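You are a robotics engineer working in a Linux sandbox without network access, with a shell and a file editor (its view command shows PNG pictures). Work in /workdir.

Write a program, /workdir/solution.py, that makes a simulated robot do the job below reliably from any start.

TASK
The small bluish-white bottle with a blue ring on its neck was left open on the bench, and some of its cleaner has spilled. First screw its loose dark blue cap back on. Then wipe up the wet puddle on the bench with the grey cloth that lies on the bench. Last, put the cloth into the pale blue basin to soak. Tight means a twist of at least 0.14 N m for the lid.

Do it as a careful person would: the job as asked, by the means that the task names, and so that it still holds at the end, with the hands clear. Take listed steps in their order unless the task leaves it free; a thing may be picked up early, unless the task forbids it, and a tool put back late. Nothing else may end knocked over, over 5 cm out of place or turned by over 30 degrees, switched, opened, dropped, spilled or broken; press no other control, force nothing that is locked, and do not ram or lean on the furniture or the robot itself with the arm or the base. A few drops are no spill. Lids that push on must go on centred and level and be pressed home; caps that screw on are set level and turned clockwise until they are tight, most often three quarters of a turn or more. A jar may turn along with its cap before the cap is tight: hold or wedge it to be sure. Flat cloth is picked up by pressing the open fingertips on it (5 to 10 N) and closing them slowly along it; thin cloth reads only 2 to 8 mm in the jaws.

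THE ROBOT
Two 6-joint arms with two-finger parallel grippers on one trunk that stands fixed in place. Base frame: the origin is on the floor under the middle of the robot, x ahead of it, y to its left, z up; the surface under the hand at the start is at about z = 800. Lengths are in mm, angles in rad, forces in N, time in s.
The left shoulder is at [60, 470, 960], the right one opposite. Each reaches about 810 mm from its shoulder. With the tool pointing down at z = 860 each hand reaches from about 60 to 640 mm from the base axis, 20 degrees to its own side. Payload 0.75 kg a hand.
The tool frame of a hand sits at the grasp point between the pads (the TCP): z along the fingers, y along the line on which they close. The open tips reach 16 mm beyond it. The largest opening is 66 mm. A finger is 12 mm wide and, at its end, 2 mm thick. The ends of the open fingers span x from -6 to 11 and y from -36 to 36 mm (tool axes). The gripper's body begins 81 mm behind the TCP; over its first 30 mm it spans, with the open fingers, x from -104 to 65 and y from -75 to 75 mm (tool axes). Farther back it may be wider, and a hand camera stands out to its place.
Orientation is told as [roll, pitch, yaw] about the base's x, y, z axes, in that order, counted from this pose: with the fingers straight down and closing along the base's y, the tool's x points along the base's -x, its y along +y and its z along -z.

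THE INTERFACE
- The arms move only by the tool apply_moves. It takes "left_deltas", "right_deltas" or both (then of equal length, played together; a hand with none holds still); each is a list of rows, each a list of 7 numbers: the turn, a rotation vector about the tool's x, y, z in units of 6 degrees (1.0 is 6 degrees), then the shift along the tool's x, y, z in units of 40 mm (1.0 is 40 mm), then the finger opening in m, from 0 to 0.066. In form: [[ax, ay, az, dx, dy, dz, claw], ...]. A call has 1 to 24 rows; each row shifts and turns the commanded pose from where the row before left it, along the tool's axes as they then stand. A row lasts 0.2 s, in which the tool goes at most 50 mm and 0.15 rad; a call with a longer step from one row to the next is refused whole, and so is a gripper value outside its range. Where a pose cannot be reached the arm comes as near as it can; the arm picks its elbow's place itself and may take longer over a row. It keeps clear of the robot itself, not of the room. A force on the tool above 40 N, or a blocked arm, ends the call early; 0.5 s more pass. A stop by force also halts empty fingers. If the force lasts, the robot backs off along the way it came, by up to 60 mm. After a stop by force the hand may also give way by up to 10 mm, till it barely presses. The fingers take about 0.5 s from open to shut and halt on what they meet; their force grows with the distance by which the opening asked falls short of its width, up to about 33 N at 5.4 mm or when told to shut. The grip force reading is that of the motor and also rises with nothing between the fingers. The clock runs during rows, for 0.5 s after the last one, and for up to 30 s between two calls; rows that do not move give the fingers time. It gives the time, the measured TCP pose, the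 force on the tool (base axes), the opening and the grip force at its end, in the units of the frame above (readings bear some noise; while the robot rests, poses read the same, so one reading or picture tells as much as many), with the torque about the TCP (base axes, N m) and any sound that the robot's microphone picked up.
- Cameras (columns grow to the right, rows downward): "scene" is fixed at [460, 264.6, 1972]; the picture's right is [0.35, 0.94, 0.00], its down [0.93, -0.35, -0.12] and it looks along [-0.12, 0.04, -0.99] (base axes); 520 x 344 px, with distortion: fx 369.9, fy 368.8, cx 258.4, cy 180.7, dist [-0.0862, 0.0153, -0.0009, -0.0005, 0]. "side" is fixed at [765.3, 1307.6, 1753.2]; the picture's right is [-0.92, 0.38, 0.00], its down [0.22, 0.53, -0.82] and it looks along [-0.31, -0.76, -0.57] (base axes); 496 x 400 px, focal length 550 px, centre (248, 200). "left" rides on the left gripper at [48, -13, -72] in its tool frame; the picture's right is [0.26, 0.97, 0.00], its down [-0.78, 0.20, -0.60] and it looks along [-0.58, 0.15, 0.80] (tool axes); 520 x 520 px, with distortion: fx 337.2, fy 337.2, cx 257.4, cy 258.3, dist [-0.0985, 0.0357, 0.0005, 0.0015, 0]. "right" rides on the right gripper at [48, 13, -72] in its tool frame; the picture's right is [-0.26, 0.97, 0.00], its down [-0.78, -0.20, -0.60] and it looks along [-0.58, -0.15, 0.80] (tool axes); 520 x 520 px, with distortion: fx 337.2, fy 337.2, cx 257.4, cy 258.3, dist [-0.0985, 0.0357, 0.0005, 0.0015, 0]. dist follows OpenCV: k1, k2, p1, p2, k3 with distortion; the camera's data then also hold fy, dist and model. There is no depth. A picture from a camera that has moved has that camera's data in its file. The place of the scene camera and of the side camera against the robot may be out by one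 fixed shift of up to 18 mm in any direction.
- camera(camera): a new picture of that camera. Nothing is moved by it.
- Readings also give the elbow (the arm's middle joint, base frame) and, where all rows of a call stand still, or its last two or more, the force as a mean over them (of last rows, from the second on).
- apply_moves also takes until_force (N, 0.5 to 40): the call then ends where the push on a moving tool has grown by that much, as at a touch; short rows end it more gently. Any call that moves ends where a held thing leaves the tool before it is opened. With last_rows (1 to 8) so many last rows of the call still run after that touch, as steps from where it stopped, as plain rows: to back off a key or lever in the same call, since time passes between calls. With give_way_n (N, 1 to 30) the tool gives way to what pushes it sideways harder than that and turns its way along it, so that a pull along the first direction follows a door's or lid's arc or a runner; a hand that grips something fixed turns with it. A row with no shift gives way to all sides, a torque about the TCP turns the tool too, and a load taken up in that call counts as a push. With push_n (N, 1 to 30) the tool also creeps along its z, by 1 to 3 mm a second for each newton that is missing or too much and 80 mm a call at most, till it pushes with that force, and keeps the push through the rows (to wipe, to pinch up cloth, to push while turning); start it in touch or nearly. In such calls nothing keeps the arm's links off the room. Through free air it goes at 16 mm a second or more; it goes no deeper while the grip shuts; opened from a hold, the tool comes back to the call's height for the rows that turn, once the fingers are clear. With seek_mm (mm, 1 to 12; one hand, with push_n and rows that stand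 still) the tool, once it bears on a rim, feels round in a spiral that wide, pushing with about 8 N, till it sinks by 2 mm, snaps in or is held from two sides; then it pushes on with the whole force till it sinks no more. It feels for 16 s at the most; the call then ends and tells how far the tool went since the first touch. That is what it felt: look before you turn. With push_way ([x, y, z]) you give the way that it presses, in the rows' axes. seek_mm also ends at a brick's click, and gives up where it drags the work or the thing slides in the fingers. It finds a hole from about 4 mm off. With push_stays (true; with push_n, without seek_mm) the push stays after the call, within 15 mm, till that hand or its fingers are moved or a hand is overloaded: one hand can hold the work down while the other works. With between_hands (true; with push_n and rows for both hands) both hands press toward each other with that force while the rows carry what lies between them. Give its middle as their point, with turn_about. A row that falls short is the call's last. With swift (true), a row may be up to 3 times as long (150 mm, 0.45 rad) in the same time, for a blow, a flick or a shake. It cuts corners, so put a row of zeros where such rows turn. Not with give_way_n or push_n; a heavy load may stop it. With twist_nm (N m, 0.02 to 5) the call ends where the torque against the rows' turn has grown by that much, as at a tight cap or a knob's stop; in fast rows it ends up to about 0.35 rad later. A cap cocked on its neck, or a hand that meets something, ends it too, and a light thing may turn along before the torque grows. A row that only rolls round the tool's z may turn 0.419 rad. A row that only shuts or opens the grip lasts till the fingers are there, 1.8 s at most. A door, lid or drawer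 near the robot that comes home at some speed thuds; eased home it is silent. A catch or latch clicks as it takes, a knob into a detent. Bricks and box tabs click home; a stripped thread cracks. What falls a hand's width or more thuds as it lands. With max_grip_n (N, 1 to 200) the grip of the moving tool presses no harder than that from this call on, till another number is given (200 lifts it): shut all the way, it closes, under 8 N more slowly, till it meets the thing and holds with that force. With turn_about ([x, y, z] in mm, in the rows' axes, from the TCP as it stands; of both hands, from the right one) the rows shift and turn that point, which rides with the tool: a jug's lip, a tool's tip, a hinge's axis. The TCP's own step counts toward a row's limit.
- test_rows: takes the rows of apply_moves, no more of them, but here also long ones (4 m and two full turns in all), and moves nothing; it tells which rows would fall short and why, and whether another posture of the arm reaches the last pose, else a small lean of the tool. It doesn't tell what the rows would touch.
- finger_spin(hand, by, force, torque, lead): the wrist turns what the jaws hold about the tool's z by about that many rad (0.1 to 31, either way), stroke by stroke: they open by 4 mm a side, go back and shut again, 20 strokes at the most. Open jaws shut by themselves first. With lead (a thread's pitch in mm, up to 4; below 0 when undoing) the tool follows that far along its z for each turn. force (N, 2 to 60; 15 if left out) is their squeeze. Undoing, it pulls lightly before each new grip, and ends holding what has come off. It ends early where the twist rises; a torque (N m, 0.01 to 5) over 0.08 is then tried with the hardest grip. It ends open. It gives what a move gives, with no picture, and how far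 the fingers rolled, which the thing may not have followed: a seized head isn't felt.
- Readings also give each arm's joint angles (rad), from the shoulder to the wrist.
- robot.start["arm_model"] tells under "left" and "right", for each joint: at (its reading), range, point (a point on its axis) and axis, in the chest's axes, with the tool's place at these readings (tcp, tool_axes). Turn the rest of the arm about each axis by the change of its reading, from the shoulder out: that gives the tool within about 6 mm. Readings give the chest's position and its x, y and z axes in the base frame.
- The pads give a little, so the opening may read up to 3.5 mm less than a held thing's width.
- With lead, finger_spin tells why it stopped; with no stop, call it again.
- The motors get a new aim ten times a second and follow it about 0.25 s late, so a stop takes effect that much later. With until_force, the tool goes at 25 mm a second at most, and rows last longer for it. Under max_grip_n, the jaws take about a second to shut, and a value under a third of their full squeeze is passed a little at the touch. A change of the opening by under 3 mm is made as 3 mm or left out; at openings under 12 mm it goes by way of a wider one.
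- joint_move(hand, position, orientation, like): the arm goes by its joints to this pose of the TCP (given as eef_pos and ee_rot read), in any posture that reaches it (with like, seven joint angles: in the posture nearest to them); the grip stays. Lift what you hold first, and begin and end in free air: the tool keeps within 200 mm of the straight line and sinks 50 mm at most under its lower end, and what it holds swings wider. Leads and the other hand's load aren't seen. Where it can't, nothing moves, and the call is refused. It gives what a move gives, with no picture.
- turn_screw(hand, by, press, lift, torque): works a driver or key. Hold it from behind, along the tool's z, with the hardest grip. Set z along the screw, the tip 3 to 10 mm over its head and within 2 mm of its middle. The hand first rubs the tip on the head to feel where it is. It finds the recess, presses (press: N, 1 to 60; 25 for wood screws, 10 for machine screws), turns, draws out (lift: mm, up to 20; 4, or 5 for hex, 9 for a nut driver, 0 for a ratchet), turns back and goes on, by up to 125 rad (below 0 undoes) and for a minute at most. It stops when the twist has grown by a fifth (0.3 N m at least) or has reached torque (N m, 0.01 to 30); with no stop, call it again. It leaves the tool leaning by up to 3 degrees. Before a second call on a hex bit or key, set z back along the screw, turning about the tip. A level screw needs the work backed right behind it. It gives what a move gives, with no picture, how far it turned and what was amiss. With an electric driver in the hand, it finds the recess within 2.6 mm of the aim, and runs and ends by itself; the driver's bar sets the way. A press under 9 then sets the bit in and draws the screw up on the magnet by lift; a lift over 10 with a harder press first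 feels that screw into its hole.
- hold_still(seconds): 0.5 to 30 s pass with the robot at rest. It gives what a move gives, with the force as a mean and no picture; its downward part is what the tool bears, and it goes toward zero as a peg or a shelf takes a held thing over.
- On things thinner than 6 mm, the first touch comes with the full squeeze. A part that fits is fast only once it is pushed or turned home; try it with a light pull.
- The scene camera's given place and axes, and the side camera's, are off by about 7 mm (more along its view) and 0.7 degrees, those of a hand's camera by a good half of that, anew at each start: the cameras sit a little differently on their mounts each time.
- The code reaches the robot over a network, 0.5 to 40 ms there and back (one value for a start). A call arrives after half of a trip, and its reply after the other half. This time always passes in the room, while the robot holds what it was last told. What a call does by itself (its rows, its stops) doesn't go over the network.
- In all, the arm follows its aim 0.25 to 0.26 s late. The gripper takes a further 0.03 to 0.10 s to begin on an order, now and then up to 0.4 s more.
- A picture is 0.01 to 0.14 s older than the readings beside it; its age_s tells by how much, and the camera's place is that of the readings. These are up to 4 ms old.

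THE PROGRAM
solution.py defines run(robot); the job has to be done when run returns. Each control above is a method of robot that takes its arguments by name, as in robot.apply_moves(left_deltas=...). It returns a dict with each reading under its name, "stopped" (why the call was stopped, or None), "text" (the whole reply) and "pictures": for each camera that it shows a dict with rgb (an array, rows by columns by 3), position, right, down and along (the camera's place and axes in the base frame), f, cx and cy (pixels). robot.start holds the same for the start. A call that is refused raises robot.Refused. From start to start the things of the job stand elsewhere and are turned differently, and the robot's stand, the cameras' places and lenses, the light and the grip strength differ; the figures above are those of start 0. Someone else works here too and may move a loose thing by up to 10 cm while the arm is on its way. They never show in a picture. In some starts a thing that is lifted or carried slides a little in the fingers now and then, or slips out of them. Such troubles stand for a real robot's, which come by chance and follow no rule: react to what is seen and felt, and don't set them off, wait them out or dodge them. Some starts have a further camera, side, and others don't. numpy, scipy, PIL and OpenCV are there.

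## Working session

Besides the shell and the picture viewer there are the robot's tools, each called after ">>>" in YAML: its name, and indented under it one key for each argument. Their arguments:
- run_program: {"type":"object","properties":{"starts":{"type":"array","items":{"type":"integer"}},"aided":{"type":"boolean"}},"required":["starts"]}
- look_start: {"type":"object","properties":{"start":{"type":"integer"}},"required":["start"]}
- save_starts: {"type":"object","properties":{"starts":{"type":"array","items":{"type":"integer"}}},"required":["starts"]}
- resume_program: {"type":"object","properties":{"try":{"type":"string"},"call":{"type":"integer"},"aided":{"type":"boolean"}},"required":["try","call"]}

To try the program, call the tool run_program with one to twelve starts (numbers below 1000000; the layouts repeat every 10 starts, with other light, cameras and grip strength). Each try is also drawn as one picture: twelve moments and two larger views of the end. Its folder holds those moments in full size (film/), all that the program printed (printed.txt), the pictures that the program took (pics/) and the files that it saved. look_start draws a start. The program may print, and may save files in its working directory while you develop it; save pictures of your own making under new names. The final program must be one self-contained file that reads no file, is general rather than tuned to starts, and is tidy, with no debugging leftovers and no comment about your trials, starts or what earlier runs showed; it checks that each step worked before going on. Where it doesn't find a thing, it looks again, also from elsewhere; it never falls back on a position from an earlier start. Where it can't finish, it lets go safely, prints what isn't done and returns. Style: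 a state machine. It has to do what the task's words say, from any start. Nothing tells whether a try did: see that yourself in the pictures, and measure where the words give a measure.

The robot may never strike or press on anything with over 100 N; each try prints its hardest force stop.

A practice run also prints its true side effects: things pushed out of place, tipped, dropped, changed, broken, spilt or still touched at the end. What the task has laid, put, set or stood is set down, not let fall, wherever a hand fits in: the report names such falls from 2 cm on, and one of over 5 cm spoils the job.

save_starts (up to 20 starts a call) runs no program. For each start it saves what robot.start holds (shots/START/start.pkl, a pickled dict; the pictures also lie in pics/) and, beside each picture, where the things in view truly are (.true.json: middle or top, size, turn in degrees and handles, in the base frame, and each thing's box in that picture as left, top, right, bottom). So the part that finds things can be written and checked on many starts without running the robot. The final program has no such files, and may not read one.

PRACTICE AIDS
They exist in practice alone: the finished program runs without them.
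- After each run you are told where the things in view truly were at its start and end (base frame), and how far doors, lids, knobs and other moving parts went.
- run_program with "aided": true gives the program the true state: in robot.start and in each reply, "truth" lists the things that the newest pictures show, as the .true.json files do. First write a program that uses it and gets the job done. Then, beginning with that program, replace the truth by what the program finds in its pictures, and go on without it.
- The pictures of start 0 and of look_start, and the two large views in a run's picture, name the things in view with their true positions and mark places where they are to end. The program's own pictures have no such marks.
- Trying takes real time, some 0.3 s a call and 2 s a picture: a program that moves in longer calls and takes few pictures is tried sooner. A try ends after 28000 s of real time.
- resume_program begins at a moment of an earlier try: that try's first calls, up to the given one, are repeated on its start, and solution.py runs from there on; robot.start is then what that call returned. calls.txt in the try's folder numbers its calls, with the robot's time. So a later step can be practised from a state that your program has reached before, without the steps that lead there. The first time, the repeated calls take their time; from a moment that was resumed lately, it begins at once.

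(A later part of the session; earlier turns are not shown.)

```bash
cd /workdir; cat src/b_view.py; cat src/dbg.py my/full.py my/wrap.py my/h3.py my/h9.py my/ed.py
```

```text
# ---------------------------------------------------------------- pictures

class View:
    """A picture together with the pose and the lens of its camera."""

    def __init__(self, picture):
        self.axes = orthonormal([picture["right"], picture["down"], picture["along"]])
        self.eye = np.array(picture["position"], float)
        self.lens = np.array([[picture["f"], 0, picture["cx"]],
                              [0, picture.get("fy", picture["f"]), picture["cy"]], [0, 0, 1]], float)
        self.dist = np.array(picture.get("dist", np.zeros(5)), float)
        self.rgb = np.asarray(picture["rgb"], np.float32)
        smooth = cv2.GaussianBlur(self.rgb, (0, 0), 0.8)
        smooth *= 170 / np.percentile(smooth[..., 1], 80)
        r, g, b = smooth.transpose(2, 0, 1)
        self.grey = (r + g + b) / 3
        self.blue = (b - np.maximum(r, g)) / (b + 25)
        around = cv2.medianBlur(np.clip(250 * self.blue + 40, 20, 80).astype(np.uint8), 25) / 250 - 0.16
        self.bluer = (self.blue - around).astype(np.float32)
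        self.band = cv2.GaussianBlur(np.clip(self.bluer - 0.08, 0, 0.35), (0, 0), 1.5)
        self.black = ((smooth.max(2) < 58) & (self.blue < 0.2)).astype(np.float32)
        self.covered = np.zeros_like(self.grey)
        self.channels = [self.grey, 2.5 * (b - r), 2.5 * (b - g)]
        self.size = np.array(self.grey.shape[::-1])

    def pixels(self, points):
        local = (np.atleast_2d(points) - self.eye) @ self.axes.T
        x, y = (local[:, :2] / np.maximum(local[:, 2:], 1)).T
        k1, k2, p1, p2, k3 = self.dist
        rr = np.minimum(x * x + y * y, 1.6)
        gain = 1 + rr * (k1 + rr * (k2 + rr * k3))
        bent = np.column_stack([x * gain + 2 * p1 * x * y + p2 * (rr + 2 * x * x),
                                y * gain + 2 * p2 * x * y + p1 * (rr + 2 * y * y)])
        return bent * np.diag(self.lens)[:2] + self.lens[:2, 2]

    def rays(self, pixels):
        flat = cv2.undistortPoints(np.array(pixels, float).reshape(-1, 1, 2), self.lens, self.dist)
        rays = np.column_stack([flat.reshape(-1, 2), np.ones(len(flat))]) @ self.axes
        return rays / np.linalg.norm(rays, axis=1, keepdims=True)

    def cover(self, points):
        """Leaves out the part of the picture that lies behind a convex thing."""
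        hull = cv2.convexHull(self.pixels(points).round().astype(np.int32))
        cv2.fillConvexPoly(self.covered, hull, 1)
        cv2.polylines(self.covered, [hull], True, 1, 9)
        self.bluer[self.covered > 0] = 0

    def inside(self, pixels, margin=3):
        return ((pixels >= margin) & (pixels < self.size - 1 - margin)).all(-1)


def sample(image, pixels):
    return ndimage.map_coordinates(image, [pixels[..., 1], pixels[..., 0]], order=1, mode="nearest")


def find_edges(view, pixels, kind, reach):
    """Searches across a projected curve; gives the points found, their normals and their weights."""
    tangent = np.gradient(pixels, axis=0)
    tangent /= np.linalg.norm(tangent, axis=1, keepdims=True) + 1e-9
    normal = tangent[:, ::-1] * [1, -1]
    steps = np.arange(-reach - 1.5, reach + 1.51, 0.5)
    across = pixels[:, None] + steps[:, None] * normal[:, None]

    def profile(image):
        return sum(sample(image, across + k * tangent[:, None]) for k in (-1.5, 0, 1.5)) / 3

    def slope(image):
        values = profile(image)
        return values[:, 2:] - values[:, :-2]

    if kind == "ring":
        strength = 250 * profile(view.band)[:, 1:-1]
    elif kind == "finger":
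        strength = np.abs(slope(view.grey)) / 3
    else:
        strength = np.sqrt(sum(slope(channel) ** 2 for channel in view.channels))
    steps = steps[1:-1]
    peaks = strength[:, 1:-1] >= np.maximum(strength[:, :-2], strength[:, 2:])
    best = 1 + np.argmax(peaks * np.sqrt(strength[:, 1:-1]) * np.exp(-0.5 * (steps[1:-1] / reach) ** 2), 1)
    a, b, c = (strength[np.arange(len(best)), best + k] for k in (-1, 0, 1))
    offset = steps[best] + 0.25 * np.clip((a - c) / np.minimum(a - 2 * b + c, -1e-9), -1, 1)
    found = pixels + offset[:, None] * normal
    visible = view.inside(pixels) & (sample(view.covered, pixels) + sample(view.covered, found) == 0)
    if kind == "body":
        for side in (-3, 3):
            visible &= sample(view.black, found + side * normal) < 0.5
    weight = visible * (b >= np.maximum(a, c)) * np.clip(b / 7, 0, 1)
    return found, normal, weight, visible


def fit_outline(view, curves, project, guess, spread, reaches):
    """Adjusts the numbers in `guess` until a model's curves lie on the picture's edges.

    `curves(x)` gives the model's (points, kind) pairs, `project(x, points)` their pixels, and `spread`
    says how far each number may be off. Returns the numbers and, for each kind of curve, the share of
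    its visible points that lie on an edge.
    """
    guess, spread = np.asarray(guess, float), np.asarray(spread, float)
    x = guess.copy()
    for reach in reaches:
        model = [(points, kind) for points, kind in curves(x) if len(points) > 1]
        points = np.vstack([points for points, _ in model])
        found, normal, weight, visible = map(np.concatenate, zip(
            *(find_edges(view, project(x, curve), kind, reach) for curve, kind in model)))
        for _ in range(3):
            now = project(x, points)
            miss = ((found - now) * normal).sum(1)
            gain = np.column_stack([((project(x + 1e-3 * step, points) - now) * normal).sum(1) * 1e3
                                    for step in np.diag(spread)])
            trust = weight / (1 + (3 * miss / reach) ** 2)
            x += spread * np.linalg.solve(gain.T @ (gain * trust[:, None]) + 2 * np.eye(len(x)),
                                          gain.T @ (trust * miss) - 2 * (x - guess) / spread)
    kinds = np.concatenate([[kind] * len(curve) for curve, kind in model])
    miss = ((found - project(x, points)) * normal).sum(1)
    good = np.minimum(2 * weight, 1) * np.exp(-(miss / 1.5) ** 2)
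    groups = {kind: kinds == kind for _, kind in model} | {"all": np.ones(len(kinds), bool)}
    return x, {kind: good[group].sum() / max(visible[group].sum(), 0.4 * group.sum()) for kind, group in groups.items()}


class Round:
    """Where a round thing is: its origin and its axis, and how well its outline fitted."""

    def __init__(self, origin, axis, support=None):
        self.origin, self.axis, self.support = np.asarray(origin, float), unit(axis), support

    def at(self, height):
        return self.origin + height * self.axis

    def rims(self, radius, *heights):
        """Points on circles round the axis."""
        frame = tool_axes(self.axis, np.eye(3)[np.argmin(np.abs(self.axis))])
        circle = radius * np.array([heading(angle) for angle in np.linspace(0, 2 * np.pi, 24)]) @ frame.T
        return np.vstack([self.at(height) + circle for height in heights])

    def frame(self, eye):
        """Axes with z along the thing and x towards the eye."""
        return tool_axes(self.axis, eye - self.origin)


def revolve(eye, radius, height, angle):
    """Points of a round thing in its own frame, with angles counted from the side that faces the eye."""
    radius, height, angle = np.broadcast_arrays(radius, height, angle + bearing(eye))
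    return np.column_stack([radius * np.cos(angle), radius * np.sin(angle), height])


def silhouette(eye, profile, spacing, widest=np.pi):
    """The two halves of the outline of a convex profile of (radius, height) pairs, given bottom first."""
    knots = []
    for (r0, z0), (r1, z1) in zip(profile, profile[1:]):
        cos = (r0 + (r1 - r0) * (eye[2] - z0) / max(z1 - z0, 1e-6)) / max(length(eye[:2]), 1e-3)
        angle = np.arccos(np.clip(cos, -1, 1))
        knots += [(r0, z0, angle), (r1, z1, angle)]
    knots = np.array(knots)
    step = np.diff(knots, axis=0)
    run = np.r_[0, np.cumsum(np.hypot(np.hypot(step[:, 0], step[:, 1]), knots[1:, 0] * step[:, 2]))]
    radius, height, angle = (np.interp(np.arange(0, run[-1], spacing), run, column) for column in knots.T)
    keep = (angle > 1e-3) & (angle < widest - 1e-3)
    return [revolve(eye, radius[keep], height[keep], side * angle[keep]) for side in (1, -1)]


def fit_round(view, guess, curves, shift, tip, reaches):
    """Fits a round thing's place and lean; `curves(eye)` gives its model in its own frame."""
    frame = guess.frame(view.eye)

    def pose(x):
        return guess.origin + x[:3], frame @ turn([x[3], x[4], 0])

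    def project(x, points):
        origin, axes = pose(x)
        return view.pixels(origin + points @ axes.T)

    def model(x):
        origin, axes = pose(x)
        return curves((view.eye - origin) @ axes)

    x, support = fit_outline(view, model, project, np.zeros(5), [shift] * 3 + [tip] * 2, reaches)
    origin, axes = pose(x)
    return Round(origin, axes[:, 2], support)


def blobs_of(mask, least):
    """The pixels of each patch of a mask."""
    labels, _ = ndimage.label(mask, np.ones((3, 3)))
    blobs = [np.argwhere(labels[box] == i + 1)[:, ::-1] + [box[1].start, box[0].start]
             for i, box in enumerate(ndimage.find_objects(labels))]
    return [blob for blob in blobs if len(blob) >= least]


def bottle_curves(eye):
    shown = 1.5 if eye[2] > 0 else 1.1
    curves = [(revolve(eye, RING_RADIUS, 0, np.linspace(-shown, shown, 30)), "ring")]
    curves += [(half, "body") for half in silhouette(eye, BODY, 3.0, 2.3) + silhouette(eye, NECK, 2.0)]
    if eye[2] > MOUTH + 0.3 * length(eye[:2]):
        curves += [(revolve(eye, MOUTH_RADIUS, MOUTH, np.linspace(-3.1, 3.1, 40)), "mouth")]
    return curves


def best_fit(view, guess, curves, ranges, tip, first_reaches=()):
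    """The best of several fits that begin at other ranges and leans than the guess."""
    frame = guess.frame(view.eye)
    leans = [0 * UP] + [sign * 0.05 * frame[:, i] for i in (0, 1) for sign in (1, -1)]
    starts = [Round(view.eye + scale * (guess.origin - view.eye), guess.axis + lean) for scale in ranges for lean in leans]
    fits = [fit_round(view, start, curves, 10.0, tip, first + (6, 4, 3, 2, 2))
            for start in starts for first in {(), first_reaches}]
    return max(fits, key=lambda fit: fit.support["all"])


def find_bottle(view, expected, within):
    """The bottle whose ring shows in a hand picture near the expected one, or None."""
    guesses = [expected]
    for blob in blobs_of(ndimage.binary_closing(view.bluer > 0.11, iterations=2), 30):
        rays = view.rays(blob)
        across = rays @ unit(np.cross(rays.mean(0), expected.axis))
        middle = unit(rays[np.argsort(np.abs(across - (across.min() + across.max()) / 2))[:len(rays) // 5]].mean(0))
        inward = RING_RADIUS * unit(middle - (middle @ expected.axis) * expected.axis)
        distance = (2 * RING_RADIUS + 3) / max(np.ptp(across), 1e-3) - inward @ middle
        guesses.append(Round(view.eye + distance * middle + inward, expected.axis))
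    found = []
    for guess in guesses:
        if length(guess.origin - expected.origin) < within + 40 and abs(guess.origin[2] - expected.origin[2]) < 50:
            bottle = best_fit(view, guess, bottle_curves, (0.87, 0.94, 1.0, 1.05), 0.08)
            if (bottle.support["ring"] > 0.5 and bottle.support["body"] > 0.55
                    and length(bottle.origin - expected.origin) < within):
                found.append(bottle)
    return max(found, key=lambda bottle: bottle.support["all"], default=None)


def cap_curves(eye):
    return [(half, "body") for half in silhouette(eye, CAP, 1.2)]


def find_cap(view, expected, within):
    """The cap that shows in a hand picture near the expected one, or None."""
    guesses = [expected]
    for blob in blobs_of(view.blue > 0.18, 150) + blobs_of(view.blue > 0.33, 150):
        hull = cv2.convexHull(blob.astype(np.float32))
        middle = unit(view.rays((blob.min(0) + blob.max(0)) / 2)[0])
        lean = angle_between(middle, expected.axis)
        face = np.pi * CAP_RADIUS ** 2 * abs(np.cos(lean)) + 2 * CAP_RADIUS * CAP_HEIGHT * np.sin(lean)
        solid_angle = max(cv2.contourArea(hull), 1) * (middle @ view.axes[2]) ** 3 / view.lens[0, 0] ** 2
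        guesses.append(Round(view.eye + middle * (np.sqrt(face / solid_angle) + 4), expected.axis))
    found = []
    for guess in guesses:
        if length(guess.origin - expected.origin) < within + 30:
            cap = best_fit(view, guess, cap_curves, (0.95, 1.02), 0.08, (20, 14, 9))
            blue = sample(view.blue, view.pixels(cap.rims(CAP_RADIUS - 2, -12, 0, 12)))
            if (cap.support["all"] > 0.6 and length(cap.origin - expected.origin) < within
                    and blue.mean() > 0.15 and np.percentile(blue, 85) > 0.3):
                found.append(cap)
    return max(found, key=lambda cap: cap.support["all"], default=None)


def find_loose_cap(view, place, within):
    """The cap on the bench, standing or lying, or None. Which of its ends is the open one is not yet known."""
    found = []
    for axis in [UP] + [heading(yaw) for yaw in np.arange(8) * np.pi / 8]:
        cap = find_cap(view, Round(place, axis), within)
        if cap and abs(cap.axis[2] - axis[2]) < 0.3:
            found.append(Round(cap.origin, UP if axis[2] else level(cap.axis), cap.support))
            if cap.support["all"] > 0.93:
                break
    return max(found, key=lambda cap: cap.support["all"], default=None)


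def is_reversed(view, cap):
    """Whether the end that is taken for the cap's closed one is the open one, a dark hollow in a lighter rim."""
    facing = unit(view.eye - cap.origin) @ cap.axis
    middle, rim = (np.median(sample(view.rgb[..., 2], view.pixels(cap.rims(radius, np.sign(facing) * CAP_HEIGHT / 2))))
                   for radius in (7, CAP_RADIUS - 1.7))
    return abs(facing) > 0.35 and (middle < 0.8 * rim) == (facing > 0)


# The edges of a fingertip that stand out in the hand camera: tool axes, y from the pad's face.
FINGER_EDGES = (((-0.7, -0.1, 14.1), (-8.9, 2.0, -9.9), 25),
                ((7.1, -0.1, 15.6), (1.6, -0.2, 15.5), 8),
                ((9.7, 2.7, 13.4), (16.5, 12.8, -16.3), 20))


def fit_mount(view, opening):
    """Corrects a view that is given in tool axes by the look of the fingers; tells if that worked."""
    eye, axes = view.eye, view.axes
    edges = [((np.linspace(a, b, count) + [0, opening / 2, 0]) * [1, side, 1], "finger")
             for side in (-1, 1) for a, b, count in FINGER_EDGES]

    def project(x, points):
        return view.pixels(eye + (points - eye - x[:3]) @ turn(x[3:]).T)

    contrast = np.hypot(*np.gradient(cv2.GaussianBlur(view.grey, (0, 0), 2.5)))
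    shifts = np.mgrid[-14:15, -14:15, -15:16:3].reshape(3, -1).T @ axes
    points = (np.vstack([edge for edge, _ in edges]) - shifts[:, None]).reshape(-1, 3)
    scores = sample(np.sqrt(contrast), view.pixels(points)).reshape(len(shifts), -1).sum(1)
    x, support = fit_outline(view, lambda x: edges, project, np.r_[shifts[np.argmax(scores)], 0, 0, 0],
                             [5, 5, 5, 0.008, 0.008, 0.008], (8, 5, 3, 2, 2))
    view.eye, view.axes = eye + x[:3], axes @ turn(x[3:])
    return support["finger"] > 0.85



import pickle
np.set_printoptions(precision=1, suppress=True, linewidth=170)
LOG=[]
_call=Rig.call
def _logged(self,control,**a):
    r=_call(self,control,**a)
    LOG.append(dict(control=control,args=a,reading={k:v for k,v in self.reading.items() if k not in('pictures','arm_model')},pictures=r.get('pictures') if control=='camera' else None,mounts={x.name:x.mount for x in(self.left,self.right)}))
    return r
Rig.call=_logged
def dump(): pickle.dump(LOG,open('log.pkl','wb'))
def tru(rig,name):
    for t in rig.reading.get('truth',[]):
        if t['name'].endswith(name): return t
def tt(rig,name):
    t=tru(rig,name); return t and (t['centre'],t.get('tilt'),t.get('yaw'))
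def show(tag,b): dprint(tag, None if b is None else (b.origin,np.degrees(b.axis[:2]),{str(k):round(float(v),2) for k,v in (b.support or {}).items()}))
def notes(r): return [l for l in r['text'].split('\n') if not l.startswith(('left_','right_','chest','t:')) and 'joints allow' not in l]
import builtins
_DBG=open('dbg.txt','w')
def dprint(*a,**k): builtins.print(*a,**k,file=_DBG,flush=True)
def print(*a,**k): builtins.print(*a,**k); dprint('!!',*a,**k)
def _wrap():
    import functools
    def short(t,n):
        x=tru(t.rig,n)
        return None if not x else (x['centre'],x.get('tilt'),x.get('yaw'))
    for name in 'prepare survey recover hold_bottle pick_cap seat_cap regrip_cap tighten release_bottle pick_cloth fetch_cloth wipe inspect soak slide_bottle lay_down lift_cap'.split():
        if not hasattr(Job,name): continue
        def mk(f,name):
            @functools.wraps(f)
            def g(self,*a,**k):
                dprint(f'== {name} t={self.rig.reading["t"]} call={len(LOG)}',*[x for x in a if isinstance(x,np.ndarray)])
                try: return f(self,*a,**k)
                finally:
                    m=lambda x: (x if x.ndim==1 else x.mean(0))[:2]
                    if name in('survey','inspect','soak'): dprint('  seen',*[f'{n} {m(self.places[n])}'+('' if self.places.sightings[n][1]=='scene' else '*') for n in sorted(self.places.sightings)],*[e[:2] for e in self.places.errors])
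                    if name=='tighten': dprint('  turned',self.turned)
                    if 'truth' in self.rig.reading and name not in('prepare','survey'): dprint('  true',short(self,'bottle'),short(self,'lid'),short(self,'cloth'))
            return g
        setattr(Job,name,mk(getattr(Job,name),name))
    G=globals()
    for name in('find_cap','find_bottle'):
        def mk(f,name):
            def g(*a,**k):
                r=f(*a,**k)
                if not QUIET or r is None: show(f'  [{len(LOG)}] {name}',r)
                return r
            return g
        G[name]=mk(G[name],name)
    tw=Job.twist; last=[0]; QUIET=[]
    def twist(self):
        r=tw(self)
        if last[0]!=len(LOG): dprint(f'  [{len(LOG)}] twist {r:.3f} j6 {self.left.joints[6]:.2f} z {self.left.tcp[2]}',(self.rig.reading['stopped'] or '')[:60])
        last[0]=len(LOG); return r
    Job.twist=twist
    sh=Job.see_held_cap; JOB=[]
    def see(self,view):
        QUIET.append(1); JOB[:]=[self]
        try: sh(self,view)
        finally: QUIET.clear(); dprint(f'  [{len(LOG)}] in hand',self.cap_in_hand.origin,np.degrees(self.cap_in_hand.axis[:2]),self.left.opening,end='')
    Job.see_held_cap=see
    pl=Arm.plumb
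    def plumb(self,thing):
        r=pl(self,thing)
        if JOB and self.holds=='cap':
            j=JOB[0]; b,c=tru(j.rig,'bottle'),tru(j.rig,'lid')
            dprint('  off',self.tcp+self.axes@j.cap_in_hand.at(-14)-r.at(MOUTH),'sup %.2f'%thing.support['all'],*(['true',np.subtract(c['centre'],b['centre'])-[0,0,104.8],b['tilt'],c['tilt']] if b and c else []))
        return r
    Arm.plumb=plumb
    cc=Job.check_hold
    def check(self,hand):
        if hand.holds=='cloth': dprint(f'  [{len(LOG)}] cloth',hand.tcp,hand.opening)
        return cc(self,hand)
    Job.check_hold=check
    call=Rig.call
    def c(self,control,**a):
        r=call(self,control,**a)
        n=[x for x in notes(r) if x!='taken' and 'torque grew' not in x]
        if n: dprint(f'  [{len(LOG)}] {control}:',[x[:200] for x in n])
        return r
    Rig.call=c
_wrap()
def run(robot):
    try: Job(robot).run()
    finally: dump()
import builtins
_DBG=open('dbg.txt','w')
def dprint(*a,**k): builtins.print(*a,**k,file=_DBG,flush=True)
def print(*a,**k): builtins.print(*a,**k); dprint('!!',*a,**k)
def _wrap():
    import functools
    def short(t,n):
        x=tru(t.rig,n)
        return None if not x else (x['centre'],x.get('tilt'),x.get('yaw'))
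    for name in 'prepare survey recover hold_bottle pick_cap seat_cap regrip_cap tighten release_bottle pick_cloth fetch_cloth wipe inspect soak slide_bottle lay_down lift_cap'.split():
        if not hasattr(Job,name): continue
        def mk(f,name):
            @functools.wraps(f)
            def g(self,*a,**k):
                dprint(f'== {name} t={self.rig.reading["t"]} call={len(LOG)}',*[x for x in a if isinstance(x,np.ndarray)])
                try: return f(self,*a,**k)
                finally:
                    m=lambda x: (x if x.ndim==1 else x.mean(0))[:2]
                    if name in('survey','inspect','soak'): dprint('  seen',*[f'{n} {m(self.places[n])}'+('' if self.places.sightings[n][1]=='scene' else '*') for n in sorted(self.places.sightings)],*[e[:2] for e in self.places.errors])
                    if name=='tighten': dprint('  turned',self.turned)
                    if 'truth' in self.rig.reading and name not in('prepare','survey'): dprint('  true',short(self,'bottle'),short(self,'lid'),short(self,'cloth'))
            return g
        setattr(Job,name,mk(getattr(Job,name),name))
    G=globals()
    for name in('find_cap','find_bottle'):
        def mk(f,name):
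            def g(*a,**k):
                r=f(*a,**k)
                if not QUIET or r is None: show(f'  [{len(LOG)}] {name}',r)
                return r
            return g
        G[name]=mk(G[name],name)
    tw=Job.twist; last=[0]; QUIET=[]
    def twist(self):
        r=tw(self)
        if last[0]!=len(LOG): dprint(f'  [{len(LOG)}] twist {r:.3f} j6 {self.left.joints[6]:.2f} z {self.left.tcp[2]}',(self.rig.reading['stopped'] or '')[:60])
        last[0]=len(LOG); return r
    Job.twist=twist
    sh=Job.see_held_cap; JOB=[]
    def see(self,view):
        QUIET.append(1); JOB[:]=[self]
        try: sh(self,view)
        finally: QUIET.clear(); dprint(f'  [{len(LOG)}] in hand',self.cap_in_hand.origin,np.degrees(self.cap_in_hand.axis[:2]),self.left.opening,end='')
    Job.see_held_cap=see
    pl=Arm.plumb
    def plumb(self,thing):
        r=pl(self,thing)
        if JOB and self.holds=='cap':
            j=JOB[0]; b,c=tru(j.rig,'bottle'),tru(j.rig,'lid')
            dprint('  off',self.tcp+self.axes@j.cap_in_hand.at(-14)-r.at(MOUTH),'sup %.2f'%thing.support['all'],*(['true',np.subtract(c['centre'],b['centre'])-[0,0,104.8],b['tilt'],c['tilt']] if b and c else []))
        return r
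    Arm.plumb=plumb
    cc=Job.check_hold
    def check(self,hand):
        if hand.holds=='cloth': dprint(f'  [{len(LOG)}] cloth',hand.tcp,hand.opening)
        return cc(self,hand)
    Job.check_hold=check
    call=Rig.call
    def c(self,control,**a):
        r=call(self,control,**a)
        n=[x for x in notes(r) if x!='taken' and 'torque grew' not in x]
        if n: dprint(f'  [{len(LOG)}] {control}:',[x[:200] for x in n])
        return r
    Rig.call=c
_wrap()
exec(open('/workdir/my/off.py').read())
for d in sorted(sum((glob.glob(f'runs/{r}_*') for r in sys.argv[1:]),[])):
    try: L=pickle.load(open(d+'/log.pkl','rb'))
    except Exception: continue
    out=[]
    for i,e in enumerate(L):
        if e['args'].get('push_n')==5 and L[i-1]['args'].get('push_n')!=5:
            a=np.array(L[i-2]['reading']['left_eef_pos']); b=np.array(L[i-1]['reading']['left_eef_pos']); c=np.array(e['reading']['left_eef_pos'])
            if L[i+1]['args'].get('push_n')==5: c=np.array(L[i+1]['reading']['left_eef_pos'])
            out.append(f'{b-a} {c[2]-a[2]:.0f}')
    print(d[5:],' | '.join(out))
exec(open('/workdir/my/off.py').read())
import re
run=sys.argv[1]; L=load(run); txt=open(glob.glob(f'runs/{run}*/dbg.txt')[0]).read()
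offs={int(m[1]):m[2] for m in re.finditer(r'\[(\d+)\] in hand[^\n]*?(?:\n  )?off (\[.*?\])',txt)}
for i in range(int(sys.argv[2]),int(sys.argv[3])+1):
    e=L[i-1]; r=e['reading']; t,R=pose(e,'left'); T={x['name'].split()[-1]:x for x in r.get('truth',[])}
    if e['control']=='camera': print('      off',offs.get(i)); continue
    q,Q=pose(L[i-2],'left'); q0=q.copy()
    for w in e['args'].get('left_deltas',[]): q=q+Q@np.array(w[3:6])*40; Q=Q@turn(np.array(w[:3])*np.radians(6))
    tr=np.subtract(T['lid']['centre'],T['bottle']['centre'])-[0,0,104.8] if 'lid' in T and 'bottle' in T else None
    print(i,'P' if 'push_n' in e['args'] else ' ',t,'ask',q-q0,'got',t-q0,'z',R[:2,2]*100,'j',' '.join('%.3f'%x for x in np.array(r['left_joint angles'])[[0,1,3,4,5]]),'F',np.array(r['left_ft_force']).round(),'true',tr,T.get('lid',{}).get('tilt'))
def sub(p,*pairs):
    s=open(p).read()
    for a,b in pairs:
        assert s.count(a)==1,(p,a,s.count(a))
        s=s.replace(a,b)
    open(p,'w').write(s)
def between(p,a,b,new):
    s=open(p).read(); i=s.index(a); j=s.index(b,i); open(p,'w').write(s[:i]+new+s[j:])
J='src/d_job.py'; A='src/c_arm.py'; V='src/b_view.py'; W='src/b_wide.py'; G='src/a_geom.py'
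```

```bash
cd /workdir; ls runs | tail -60 | tr '\n' ' '; echo; grep -n "in hand\|off\|==\|!!" runs/028_start39/dbg.txt | cut -c1-200 | head -130
```

```text
018_start15 018_start17 018_start18 018_start19 018_start20 018_start26 018_start28 019_start14 019_start15 019_start18 019_start19 019_start20 019_start28 020_start15 020_start19 021_start12 021_start15 021_start19 021_start7 022_start12 022_start15 022_start19 022_start7 023_start100 023_start101 023_start102 023_start104 023_start105 023_start106 023_start107 023_start108 023_start109 023_start110 023_start111 023_start112 024_start101 025_start101 026_start21 026_start22 026_start24 026_start25 026_start27 026_start29 027_start30 027_start31 027_start32 027_start34 027_start35 027_start36 027_start37 027_start38 027_start39 028_start30 028_start31 028_start32 028_start34 028_start35 028_start36 028_start37 028_start39 
1:== prepare t=0.0 call=0
2:== survey t=3.6 call=4
4:== hold_bottle t=3.6 call=5
9:== survey t=22.3 call=19
11:== pick_cap t=22.3 call=20
17:== lift_cap t=44.4 call=35
19:== seat_cap t=47.9 call=37
20:== slide_bottle t=47.9 call=37 [315.  35. 800.]
22:  [41] in hand [-0.2  0.2  2.6] [3.2 0.5] 26.6  [41] find_bottle (array([307.1,  39.1, 953.8]), array([0.5, 0.6]), {'ring': 0.98, 'body': 0.74, 'mouth': 0.93, 'all': 0.82})
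23:  off [ 9.8 14.4 66.2] sup 0.82 true [ 9.  13.  64.2] 0 3
24:  [43] in hand [ 0.2 -0.   2.3] [ 4.4 -0.2] 26.6  off [ 1.3 -3.8 47. ] sup 0.81 true [ 0.  -2.  43.2] 0 1
25:  [45] in hand [0.  0.  2.5] [ 3.7 -0. ] 26.6  off [-1.4 -2.1 19.7] sup 0.87 true [-2.  -2.  16.2] 0 1
26:  [47] in hand [-0.1  0.1  2.7] [3.2 0.1] 26.6  off [ 0.3 -0.6 13.6] sup 0.90 true [ 0.   0.  11.2] 0 1
27:  [49] in hand [-0.1  0.1  2.7] [ 3.3 -0.1] 26.6  off [0.1 0.8 8.1] sup 0.92 true [1.  1.  6.2] 0 2
28:  [54] in hand [-0.   0.   2.5] [ 3.4 -0.3] 26.6  off [-0.6  1.8 20.2] sup 0.87 true [ 0.   3.  18.2] 0 1
29:  [56] in hand [-0.   0.   2.5] [ 3.4 -0.3] 26.6  off [ 0.4  0.5 21.4] sup 0.87 true [ 1.   1.  19.2] 0 0
30:  [58] in hand [0.  0.  2.5] [ 3.7 -0.2] 26.6  off [-0.7 -2.1 19.5] sup 0.92 true [ 0.  -1.  16.2] 0 0
31:  [60] in hand [-0.   0.   2.5] [ 3.7 -0.3] 26.6  off [ 0.3 -3.9 18.7] sup 0.90 true [ 0.  -3.  16.2] 0 0
32:  [62] in hand [-0.1  0.1  2.6] [3.5 0. ] 26.6  off [-0.1 -3.1 11.3] sup 0.86 true [ 0.  -2.   9.2] 0 0
33:  [64] in hand [-0.1  0.   2.6] [ 3.7 -0.4] 26.6  off [-1.2 -1.8  5.3] sup 0.90 true [-1.  -2.   2.2] 0 1
34:  [69] in hand [-0.   0.   2.5] [ 3.5 -0. ] 26.6  off [-2.3 -0.3 20.5] sup 0.87 true [-2.   0.  18.2] 0 0
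35:  [71] in hand [-0.1  0.1  2.6] [3.5 0.2] 26.6  off [-1.1 -2.3 19.5] sup 0.91 true [-1.  -2.  16.2] 0 0
36:  [73] in hand [-0.2  0.1  2.7] [3.  0.2] 26.6  off [-0.2 -2.7 19. ] sup 0.90 true [ 0.  -2.  17.2] 0 0
37:  [75] in hand [-0.   0.1  2.5] [3.9 0. ] 26.6  off [ 0.2 -2.5 15.3] sup 0.89 true [ 0.  -2.  12.2] 0 0
38:  [77] in hand [-0.1  0.1  2.6] [3.5 0.1] 26.6  off [-0.2 -1.4 10.3] sup 0.90 true [ 0.  -1.   7.2] 0 1
39:  [83] in hand [1.1 0.4 2.9] [14.1  0.4] 26.4  true ([311.0, 42.0, 892.0], 0, 3.0) ([311.0, 39.0, 1012.0], 15, 0.0) ([569.0, -43.0, 818.0], None, None)
40:!! seat_cap: the cap has slid in the fingers
41:== recover t=111.9 call=83
42:== lay_down t=111.9 call=83
45:== survey t=130.8 call=93
47:== pick_cap t=130.8 call=94
53:== lift_cap t=150.4 call=106
55:== seat_cap t=153.9 call=108
56:  [110] in hand [ 0.9 -0.   5.5] [ 3.7 -0.2] 26.4  [110] find_bottle (array([305.5,  40.6, 954.1]), array([0.7, 1.1]), {'ring': 0.98, 'body': 0.7, 'mouth': 0.94, 'all': 0.8})
57:  off [11.7  9.8 64.3] sup 0.80 true [12.   9.  62.2] 0 3
58:  [112] in hand [ 1.2 -0.1  5.4] [ 4.4 -0.3] 26.4  off [-0.3 -3.1 47.2] sup 0.86 true [ 0.  -2.  43.2] 0 2
59:  [114] in hand [1.  0.1 5.7] [3.8 0.4] 26.4  off [-2.2 -2.4 19.1] sup 0.90 true [-2.  -2.  15.2] 0 1
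60:  [116] in hand [0.9 0.1 5.8] [3.4 0.2] 26.4  off [-0.   0.2 11.5] sup 0.88 true [1.  1.  9.2] 0 1
61:  [118] in hand [1.1 0.  5.6] [ 4.1 -0. ] 26.4  off [ 0.6  0.4 10.8] sup 0.93 true [1.  1.  8.2] 0 1
62:  [124] in hand [0.9 0.  5.7] [ 3.4 -0.2] 26.4  off [ 0.9  0.1 27. ] sup 0.83 true [ 1.   1.  25.2] 0 1
63:  [126] in hand [0.9 0.  5.7] [ 3.2 -0.1] 26.4  off [ 2.2 -1.6 26.9] sup 0.83 true [ 2.  -1.  25.2] 0 1
64:  [128] in hand [0.9 0.  5.7] [ 3.7 -0.3] 26.4  off [-0.4 -1.9 15.4] sup 0.91 true [ 0.  -2.  14.2] 0 0
65:  [130] in hand [0.9 0.1 5.7] [3.5 0. ] 26.4  off [-1.  -2.6 12.3] sup 0.87 true [-1.  -2.  11.2] 0 0
66:  [132] in hand [0.9 0.  5.7] [ 3.7 -0.1] 26.4  off [-1.9 -2.   8.8] sup 0.92 true [-2.  -1.   7.2] 0 0
67:  [134] in hand [0.9 0.1 5.8] [ 3.5 -0. ] 26.4  off [-1.9 -2.   7.4] sup 0.91 true [-2.  -1.   5.2] 0 0
68:  [136] in hand [0.9 0.  5.7] [ 3.6 -0.2] 26.4  off [-1.2 -1.5  6.6] sup 0.89 true [-1.  -1.   5.2] 0 0
69:  [141] in hand [1.1 0.1 5.8] [7.5 0.8] 26.4  off [-1.2 -0.3 20.3] sup 0.88 true [-2.   0.  18.2] 0 6
70:  [143] in hand [1.  0.2 6. ] [7. 1.] 26.4  off [-0.4 -0.6 19.9] sup 0.89 true [-1.  -1.  17.2] 0 6
71:  [145] in hand [ 1.5 -0.   5.4] [ 8.7 -0.3] 26.4  true ([310.0, 42.0, 892.0], 0, 3.0) ([310.0, 41.0, 1011.0], 6, 22.0) ([569.0, -43.0, 818.0], None, None)
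72:!! seat_cap: the cap has slid in the fingers
73:== recover t=202.9 call=145
74:== lay_down t=202.9 call=145
77:== survey t=221.6 call=155
79:== pick_cap t=221.6 call=156
85:== lift_cap t=241.5 call=169
87:== seat_cap t=245.0 call=171
88:  [173] in hand [-0.3  0.3  3.9] [1.5 1.1] 26.4  [173] find_bottle (array([306.3,  39.5, 953.7]), array([0.1, 1.6]), {'ring': 0.99, 'body': 0.68, 'mouth': 0.96, 'all': 0.8})
89:  off [13.3  8.7 66.3] sup 0.80 true [13.   8.  66.2] 0 3
90:  [175] in hand [-0.2  0.3  4. ] [1.8 0.8] 26.4  off [ 3.1 -2.8 33.9] sup 0.87 true [ 3.  -2.  31.2] 0 1
91:  [177] in hand [0.1 0.2 3.7] [3.2 0.3] 26.4  off [-1.4 -1.6 15.4] sup 0.91 true [-2.  -1.  13.2] 0 1
92:  [179] in hand [0.3 0.1 3.5] [3.8 0.3] 26.4  off [-1.1 -0.6 13.7] sup 0.90 true [-1.   0.  12.2] 0 1
93:  [181] in hand [0.4 0.1 3.4] [ 3.9 -0.3] 26.4  off [ 0.5  0.4 12.7] sup 0.89 true [ 1.   1.  11.2] 0 1
94:  [183] in hand [0.4 0.  3.4] [ 4.  -0.2] 26.4  off [0.5 1.3 9.2] sup 0.92 true [1.  1.  8.2] 0 1
95:  [185] in hand [0.4 0.1 3.4] [ 4.1 -0.2] 26.4  off [0.5 1.2 9.7] sup 0.91 true [1.  1.  8.2] 0 1
96:  [187] in hand [0.4 0.1 3.4] [ 4.1 -0.2] 26.4  off [ 0.7  0.2 10.2] sup 0.88 true [1.  0.  8.2] 0 1
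98:== tighten t=269.8 call=189
107:== release_bottle t=295.0 call=202
108:== slide_bottle t=295.0 call=202 [324.3  18.1 800. ]
111:== survey t=306.4 call=209
113:== pick_cloth t=306.4 call=210
116:== wipe t=327.8 call=221
121:== inspect t=358.1 call=233
122:!! INJECT drop inspect [ 450.8  286.4 1157.3]
126:!! inspect: the cloth is not in the fingers
127:== recover t=365.5 call=237
128:== lay_down t=365.5 call=237
131:== survey t=368.8 call=239
133:== pick_cloth t=373.6 call=245
136:== soak t=392.8 call=255
140:== survey t=408.6 call=264
142:!! The job is done.
```

```bash
cd /workdir; python3 my/h3.py 018 019 020 021 022 023 026 027 028; cat src/b_wide.py
```

```text
018_start10 [ 0.4 -0.6 -8.5] -24
018_start11 [ -0.1   0.3 -11. ] -26
018_start12 [  0.4   0.2 -11. ] -26
018_start14 
018_start15 [  0.6  -0.1 -10.2] -27
018_start17 [ -0.2  -0.8 -13.1] -26
018_start18 
018_start19 
018_start20 [ -0.4   0.3 -10.4] -26
018_start26 [-0.1  0.2 -7.2] -24
018_start28 
019_start14 
019_start15 
019_start18 
019_start19 
019_start20 
019_start28 
020_start15 
020_start19 
021_start12 
021_start15 
021_start19 
021_start7 
022_start12 [  0.6   0.8 -12.6] -26
022_start15 [ -0.3   0.2 -15.3] -31
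022_start19 [  0.5  -0.2 -11.6] -26
022_start7 [  0.4   0.1 -10. ] -24
023_start100 [  0.3   0.8 -15.8] -27
023_start101 [ 1.  -1.9 -5.1] -5 | [  0.7  -0.6 -10.5] -11 | [ 0.3 -0.9 -7.8] -8 | [ 0.1 -0.3 -9.7] -30
023_start102 [  0.    0.5 -13.2] -28
023_start104 [ 0.6  0.  -9.6] -24
023_start105 [  0.1   0.  -13.9] -29
023_start106 [ -0.1   1.2 -14.8] -30
023_start107 [ -0.4   0.4 -13.7] -28
023_start108 [  0.3  -0.7 -12. ] -28
023_start109 [  0.7   1.2 -14.6] -26
023_start110 [  0.1  -0.4 -10. ] -25
023_start111 [  0.9   0.5 -12.1] -26
023_start112 [  0.7   0.8 -13.7] -29
026_start21 [  0.3   0.7 -11.9] -27
026_start22 [ 0.   0.6 -4.3] -4 | [ -1.   0. -10.] -25
026_start24 [ -0.2   0.  -10.8] -25
026_start25 [  0.8   0.1 -15.1] -28
026_start27 [ -0.5   0.2 -18.6] -30
026_start29 [  1.2   1.  -13.4] -26
027_start30 [ -0.8  -0.8 -12.8] -27
027_start31 [  0.6   0.4 -12.8] -27
027_start32 [  0.1   0.7 -11.8] -27
027_start34 [ 0.5  0.7 -8.4] -24
027_start35 [  0.6  -0.5 -12.9] -29
027_start36 [ -0.2  -0.3 -13.1] -30
027_start37 [ -0.4   0.1 -19.1] -30
027_start38 [ 0.3 -0.4 -8. ] -19 | [ 0.7 -0.6 -0.5] -1 | [ -0.5   0.5 -15.4] -28
027_start39 [  0.5   0.2 -13.2] -26
028_start30 [  0.6  -0.8 -17.4] -30
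028_start31 [ 0.3  0.1 -8.9] -24
028_start32 [ -0.2   0.8 -16. ] -29
028_start34 [  0.6  -0.2 -15.9] -29
028_start35 [ -0.1  -0.2 -10.5] -26
028_start36 [  0.    0.6 -12.4] -28
028_start37 [ -0.6   0.7 -18.6] -29
028_start39 [ 0.7  0.2 -5.5] -6 | [-0.2 -0.2 -2. ] -2 | [ 0.3 -0.7 -8.2] -15 | [ 0.5 -0.1 -7.9] -8 | [ 0.5 -0.6 -4. ] -5 | [ -0.9  -0.9 -15.1] -29
# ---------------------------------------------------------------- overview of the bench

CELL = 2.5
GRID = np.stack(np.broadcast_arrays(np.arange(200, 760, CELL)[:, None], np.arange(-400, 800, CELL), BENCH), -1)


def blur(image, mm):
    return cv2.GaussianBlur(image.astype(np.float32), (0, 0), mm / CELL)


def ring_mean(image, inner, outer):
    """The mean of a map between two distances from each cell."""
    distance = CELL * np.hypot(*np.mgrid[-20:21, -20:21])
    kernel = ((distance >= inner) & (distance <= outer)).astype(np.float32)
    return cv2.filter2D(image.astype(np.float32), -1, kernel / kernel.sum())


def depth(mask):
    """How far each cell of a map lies inside a mask."""
    return CELL * np.minimum(cv2.distanceTransform(mask.astype(np.uint8), cv2.DIST_L2, 5), 1e4)


def grow(mask, mm):
    return depth(~mask) <= mm


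def cells(points):
    """The mask of the cells in which these points lie."""
    mask = np.zeros(GRID.shape[:2], bool)
    indices = np.round((points - GRID[0, 0])[:, :2] / CELL).astype(int)
    mask[tuple(np.clip(indices, 0, np.subtract(mask.shape, 1)).T)] = True
    return mask


def patches(mask, neck, least, most=np.inf):
    """The parts of a mask, cut apart where narrower than `neck`, whose areas lie between two bounds."""
    labels, _ = ndimage.label(depth(mask) > neck / 2)
    areas = np.bincount(labels.ravel()) * CELL ** 2
    return [ndimage.binary_fill_holes(grow(labels == i, neck / 2))
            for i, area in enumerate(areas) if i and least <= area <= most]


def edge_step(image, patch, usable):
    """By how much a map is higher just inside a patch than just outside; 0 if its edge is mostly hidden."""
    inner, outer = (depth(patch) > 3) & (depth(patch) < 9), grow(patch, 9) & ~grow(patch, 3)
    if usable[outer].mean() < 0.6:
        return 0.0
    return float(np.median(image[inner]) - np.median(image[outer & usable]))


def core(patch):
    """The points of the bench that lie well within a patch."""
    return GRID[depth(patch) >= min(20, 0.7 * depth(patch).max())]


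def ramp(values, low, high):
    return np.clip((values - low) / (high - low), 0, 1)


class Overview:
    """A picture redrawn as a map of the bench.

    Colours are logarithms, counted from those of the bare bench: `light` is the brightness,
    `green` and `blue` are these channels over the red one.
    """

    def __init__(self, view):
        self.view = view
        ahead = (GRID - view.eye) @ view.axes[2] > 0.6 * np.linalg.norm(GRID - view.eye, axis=2)
        self.seen = ahead & view.inside(view.pixels(GRID.reshape(-1, 3))).reshape(ahead.shape)
        r, g, b = np.log(cv2.GaussianBlur(view.rgb, (0, 0), 0.8) + 3).transpose(2, 0, 1)
        self.tones = np.dstack([g, g - r, b - r])
        shown = self.layer(self.tones)[self.seen]
        if len(shown):
            bench = (shown[:, 0] > np.percentile(shown[:, 0], 90) - 0.6) & (np.abs(shown[:, 2]) < 0.22)
            self.tones -= np.median(shown[bench] if bench.any() else shown, 0)
        self.light, self.green, self.blue = self.layer(self.tones).transpose(2, 0, 1)
        self.usable = self.seen & (self.light > -0.9)

    def layer(self, image, height=0):
        """What an image of the picture's size shows on a level plane over the bench."""
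        pixels = self.view.pixels(GRID.reshape(-1, 3) + height * UP).reshape(*GRID.shape[:2], 2)
        return cv2.remap(image, pixels.astype(np.float32), None, cv2.INTER_LINEAR)

    def lift(self, points, height):
        """Where things truly are that show at these points of the map but stand higher."""
        eye = self.view.eye
        return eye + (points - eye) * (1 - height / (eye[2] - BENCH))

    def behind(self, points, height=0):
        """The cells of a level plane that lie behind a convex thing."""
        mask = np.zeros(self.tones.shape[:2], np.uint8)
        cv2.fillConvexPoly(mask, cv2.convexHull(self.view.pixels(points).round().astype(np.int32)), 1)
        return self.layer(mask, height) > 0

    def hide(self, points):
        """Leaves out the part of the map that lies behind a convex thing."""
        self.seen &= ~self.behind(points)
        self.usable &= self.seen

    def basin(self):
        """The middle of the basin's foot, from the parts of its rim that show."""
        found = patches(self.seen & (self.blue > 0.23) & (self.green > 0.1) & (self.light > -0.45), 10, 6000)
        if not found:
            return None
        basin = np.any(found, 0)
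        edge = basin & (depth(basin) <= CELL) & (depth(np.pad(self.seen & (self.light > -0.7), 1))[1:-1, 1:-1] > 10)
        rim, inward = self.lift(GRID[edge][::3], BASIN_HEIGHT), np.dstack(np.gradient(blur(basin, 8)))[edge][::3]
        middles = self.lift(GRID[basin].mean(0), BASIN_HEIGHT) + np.mgrid[-140:141:4, -140:141:4, 0:1].reshape(3, -1).T
        radii = distances(middles[:, None], rim)
        facing = ((middles[:, None] - rim)[..., :2] * inward).sum(2) > 0.9 * radii * np.linalg.norm(inward, axis=1)
        arcs = 3 * CELL * (facing * np.exp(-((radii - BASIN_RADIUS + 4) / 7) ** 2)).sum(1)
        return at_height(middles[np.argmax(arcs)], BENCH) if arcs.max() > 220 else None

    def bottle(self, capped):
        """The middle of the bottle's foot: a pale blue column under a blue ring and a dark mouth or the cap."""
        light, green, blue = self.tones.transpose(2, 0, 1)
        deep = ramp(blue - green, 0.25, 0.45)
        pale = ramp(blue, 0.04, 0.13) * (light > -0.8) * (1 - deep)
        column = np.array([self.layer(pale, height) for height in (10, 50, 90, 125)])
        body = ring_mean(column.mean(0), 12, BODY_RADIUS - 3) - ring_mean(column.min(0), BODY_RADIUS + 5, BODY_RADIUS + 15)
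        ring = ring_mean(self.layer(ramp(blue - green, 0.06, 0.2), -FOOT), 8, RING_RADIUS + 3)
        top = ring_mean(self.layer(deep if capped else ramp(-light, 0.2, 0.7) * (1 - deep), MOUTH - FOOT), 0, 8)
        score = self.usable * np.maximum(body, 0) * np.sqrt((0.05 + ring) * (0.05 + top))
        return GRID.reshape(-1, 3)[np.argmax(score)] if score.max() > 0.25 else None

    def cap(self):
        """The middle of the cap: a small, deep blue spot on the bench."""
        deep = self.blue - self.green
        spots = [spot for spot in patches(self.seen & (deep > 0.25), 8, 150, 2000)
                 if deep[spot].max() > 0.42 and self.usable[grow(spot, 10) & ~grow(spot, 4)].mean() > 0.4]
        if not spots:
            return None
        return self.lift(GRID[max(spots, key=lambda spot: deep[spot].sum())].mean(0), CAP_HEIGHT / 2)

    def cloth(self):
        """The points of the bench well within the cloth: a large, bluish grey patch with a sharp edge."""
        blue, green = blur(self.blue, 3), blur(self.green, 3)
        grey = self.usable & (blue + green > 0.135) & (blue < 0.3) & (green < blue + 0.02) & (self.light < 0.05)
        found = [patch for patch in patches(depth(grow(depth(grey) > 3, 11)) > 8, 20, 2000, 60000)
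                 if edge_step(self.blue, patch, self.usable) > 0.06 and np.median(self.light[patch]) < -0.1]
        if not found:
            return None
        cloth = max(found, key=np.sum)
        self.usable &= ~grow(cloth, 8)
        return self.lift(core(cloth), 15)

    def cloth_in(self, basin):
        """The points well within a cloth that lies in the basin: a patch that is darker and greyer than the basin."""
        light, _, blue = self.layer(self.tones, 25).transpose(2, 0, 1)
        inside = self.behind(Round(basin, UP).rims(BASIN_RADIUS - 15, BASIN_HEIGHT), 25)
        found = patches(inside & (blue < 0.28) & (light < -0.08) & (light > -0.8), 15, 1500)
        return core(max(found, key=np.sum)) if found else None

    def cloth_at(self, point):
        """Whether most of the bench round a point is covered, as far as it shows."""
        around = self.seen & (distances(GRID, point) < 35)
        covered = (blur(self.blue + self.green, 3) > 0.135) | (self.light < -0.6)
        return covered[around].sum() >= 0.6 * around.sum()

    def wetness(self):
        """How much greener each bare cell is than the bench around it (liquid: 0.04), and which cells are bare."""
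        bare = depth(self.usable & (np.abs(blur(self.blue, 2)) < 0.11) & (self.green < 0.13) & (self.light > -0.6)) > 4
        green = blur(self.green * bare, 3) / (blur(bare, 3) + 1e-3)
        dry = bare
        for _ in range(3):
            ground = blur(green * dry, 35) / (blur(dry, 35) + 1e-4)
            dry = bare & (green < ground + 0.012)
        return (green - ground) * bare, bare

    def puddle(self, least=800, within=True):
        """The wet points of the bench (a greener, darker patch with a sharp edge all round), and how clear they are."""
        wetness, bare = self.wetness()
        found = [(min(edge_step(wetness, patch, bare) / 0.04, -edge_step(self.light, patch, bare) / 0.12), patch)
                 for threshold in (0.015, 0.022, 0.03) for patch in patches(within & (wetness > threshold), 8, least, 15000)]
        score, patch = max(found, key=lambda pair: pair[0], default=(0, None))
        return (GRID[patch], score) if score > 0.4 else (None, 0)
```

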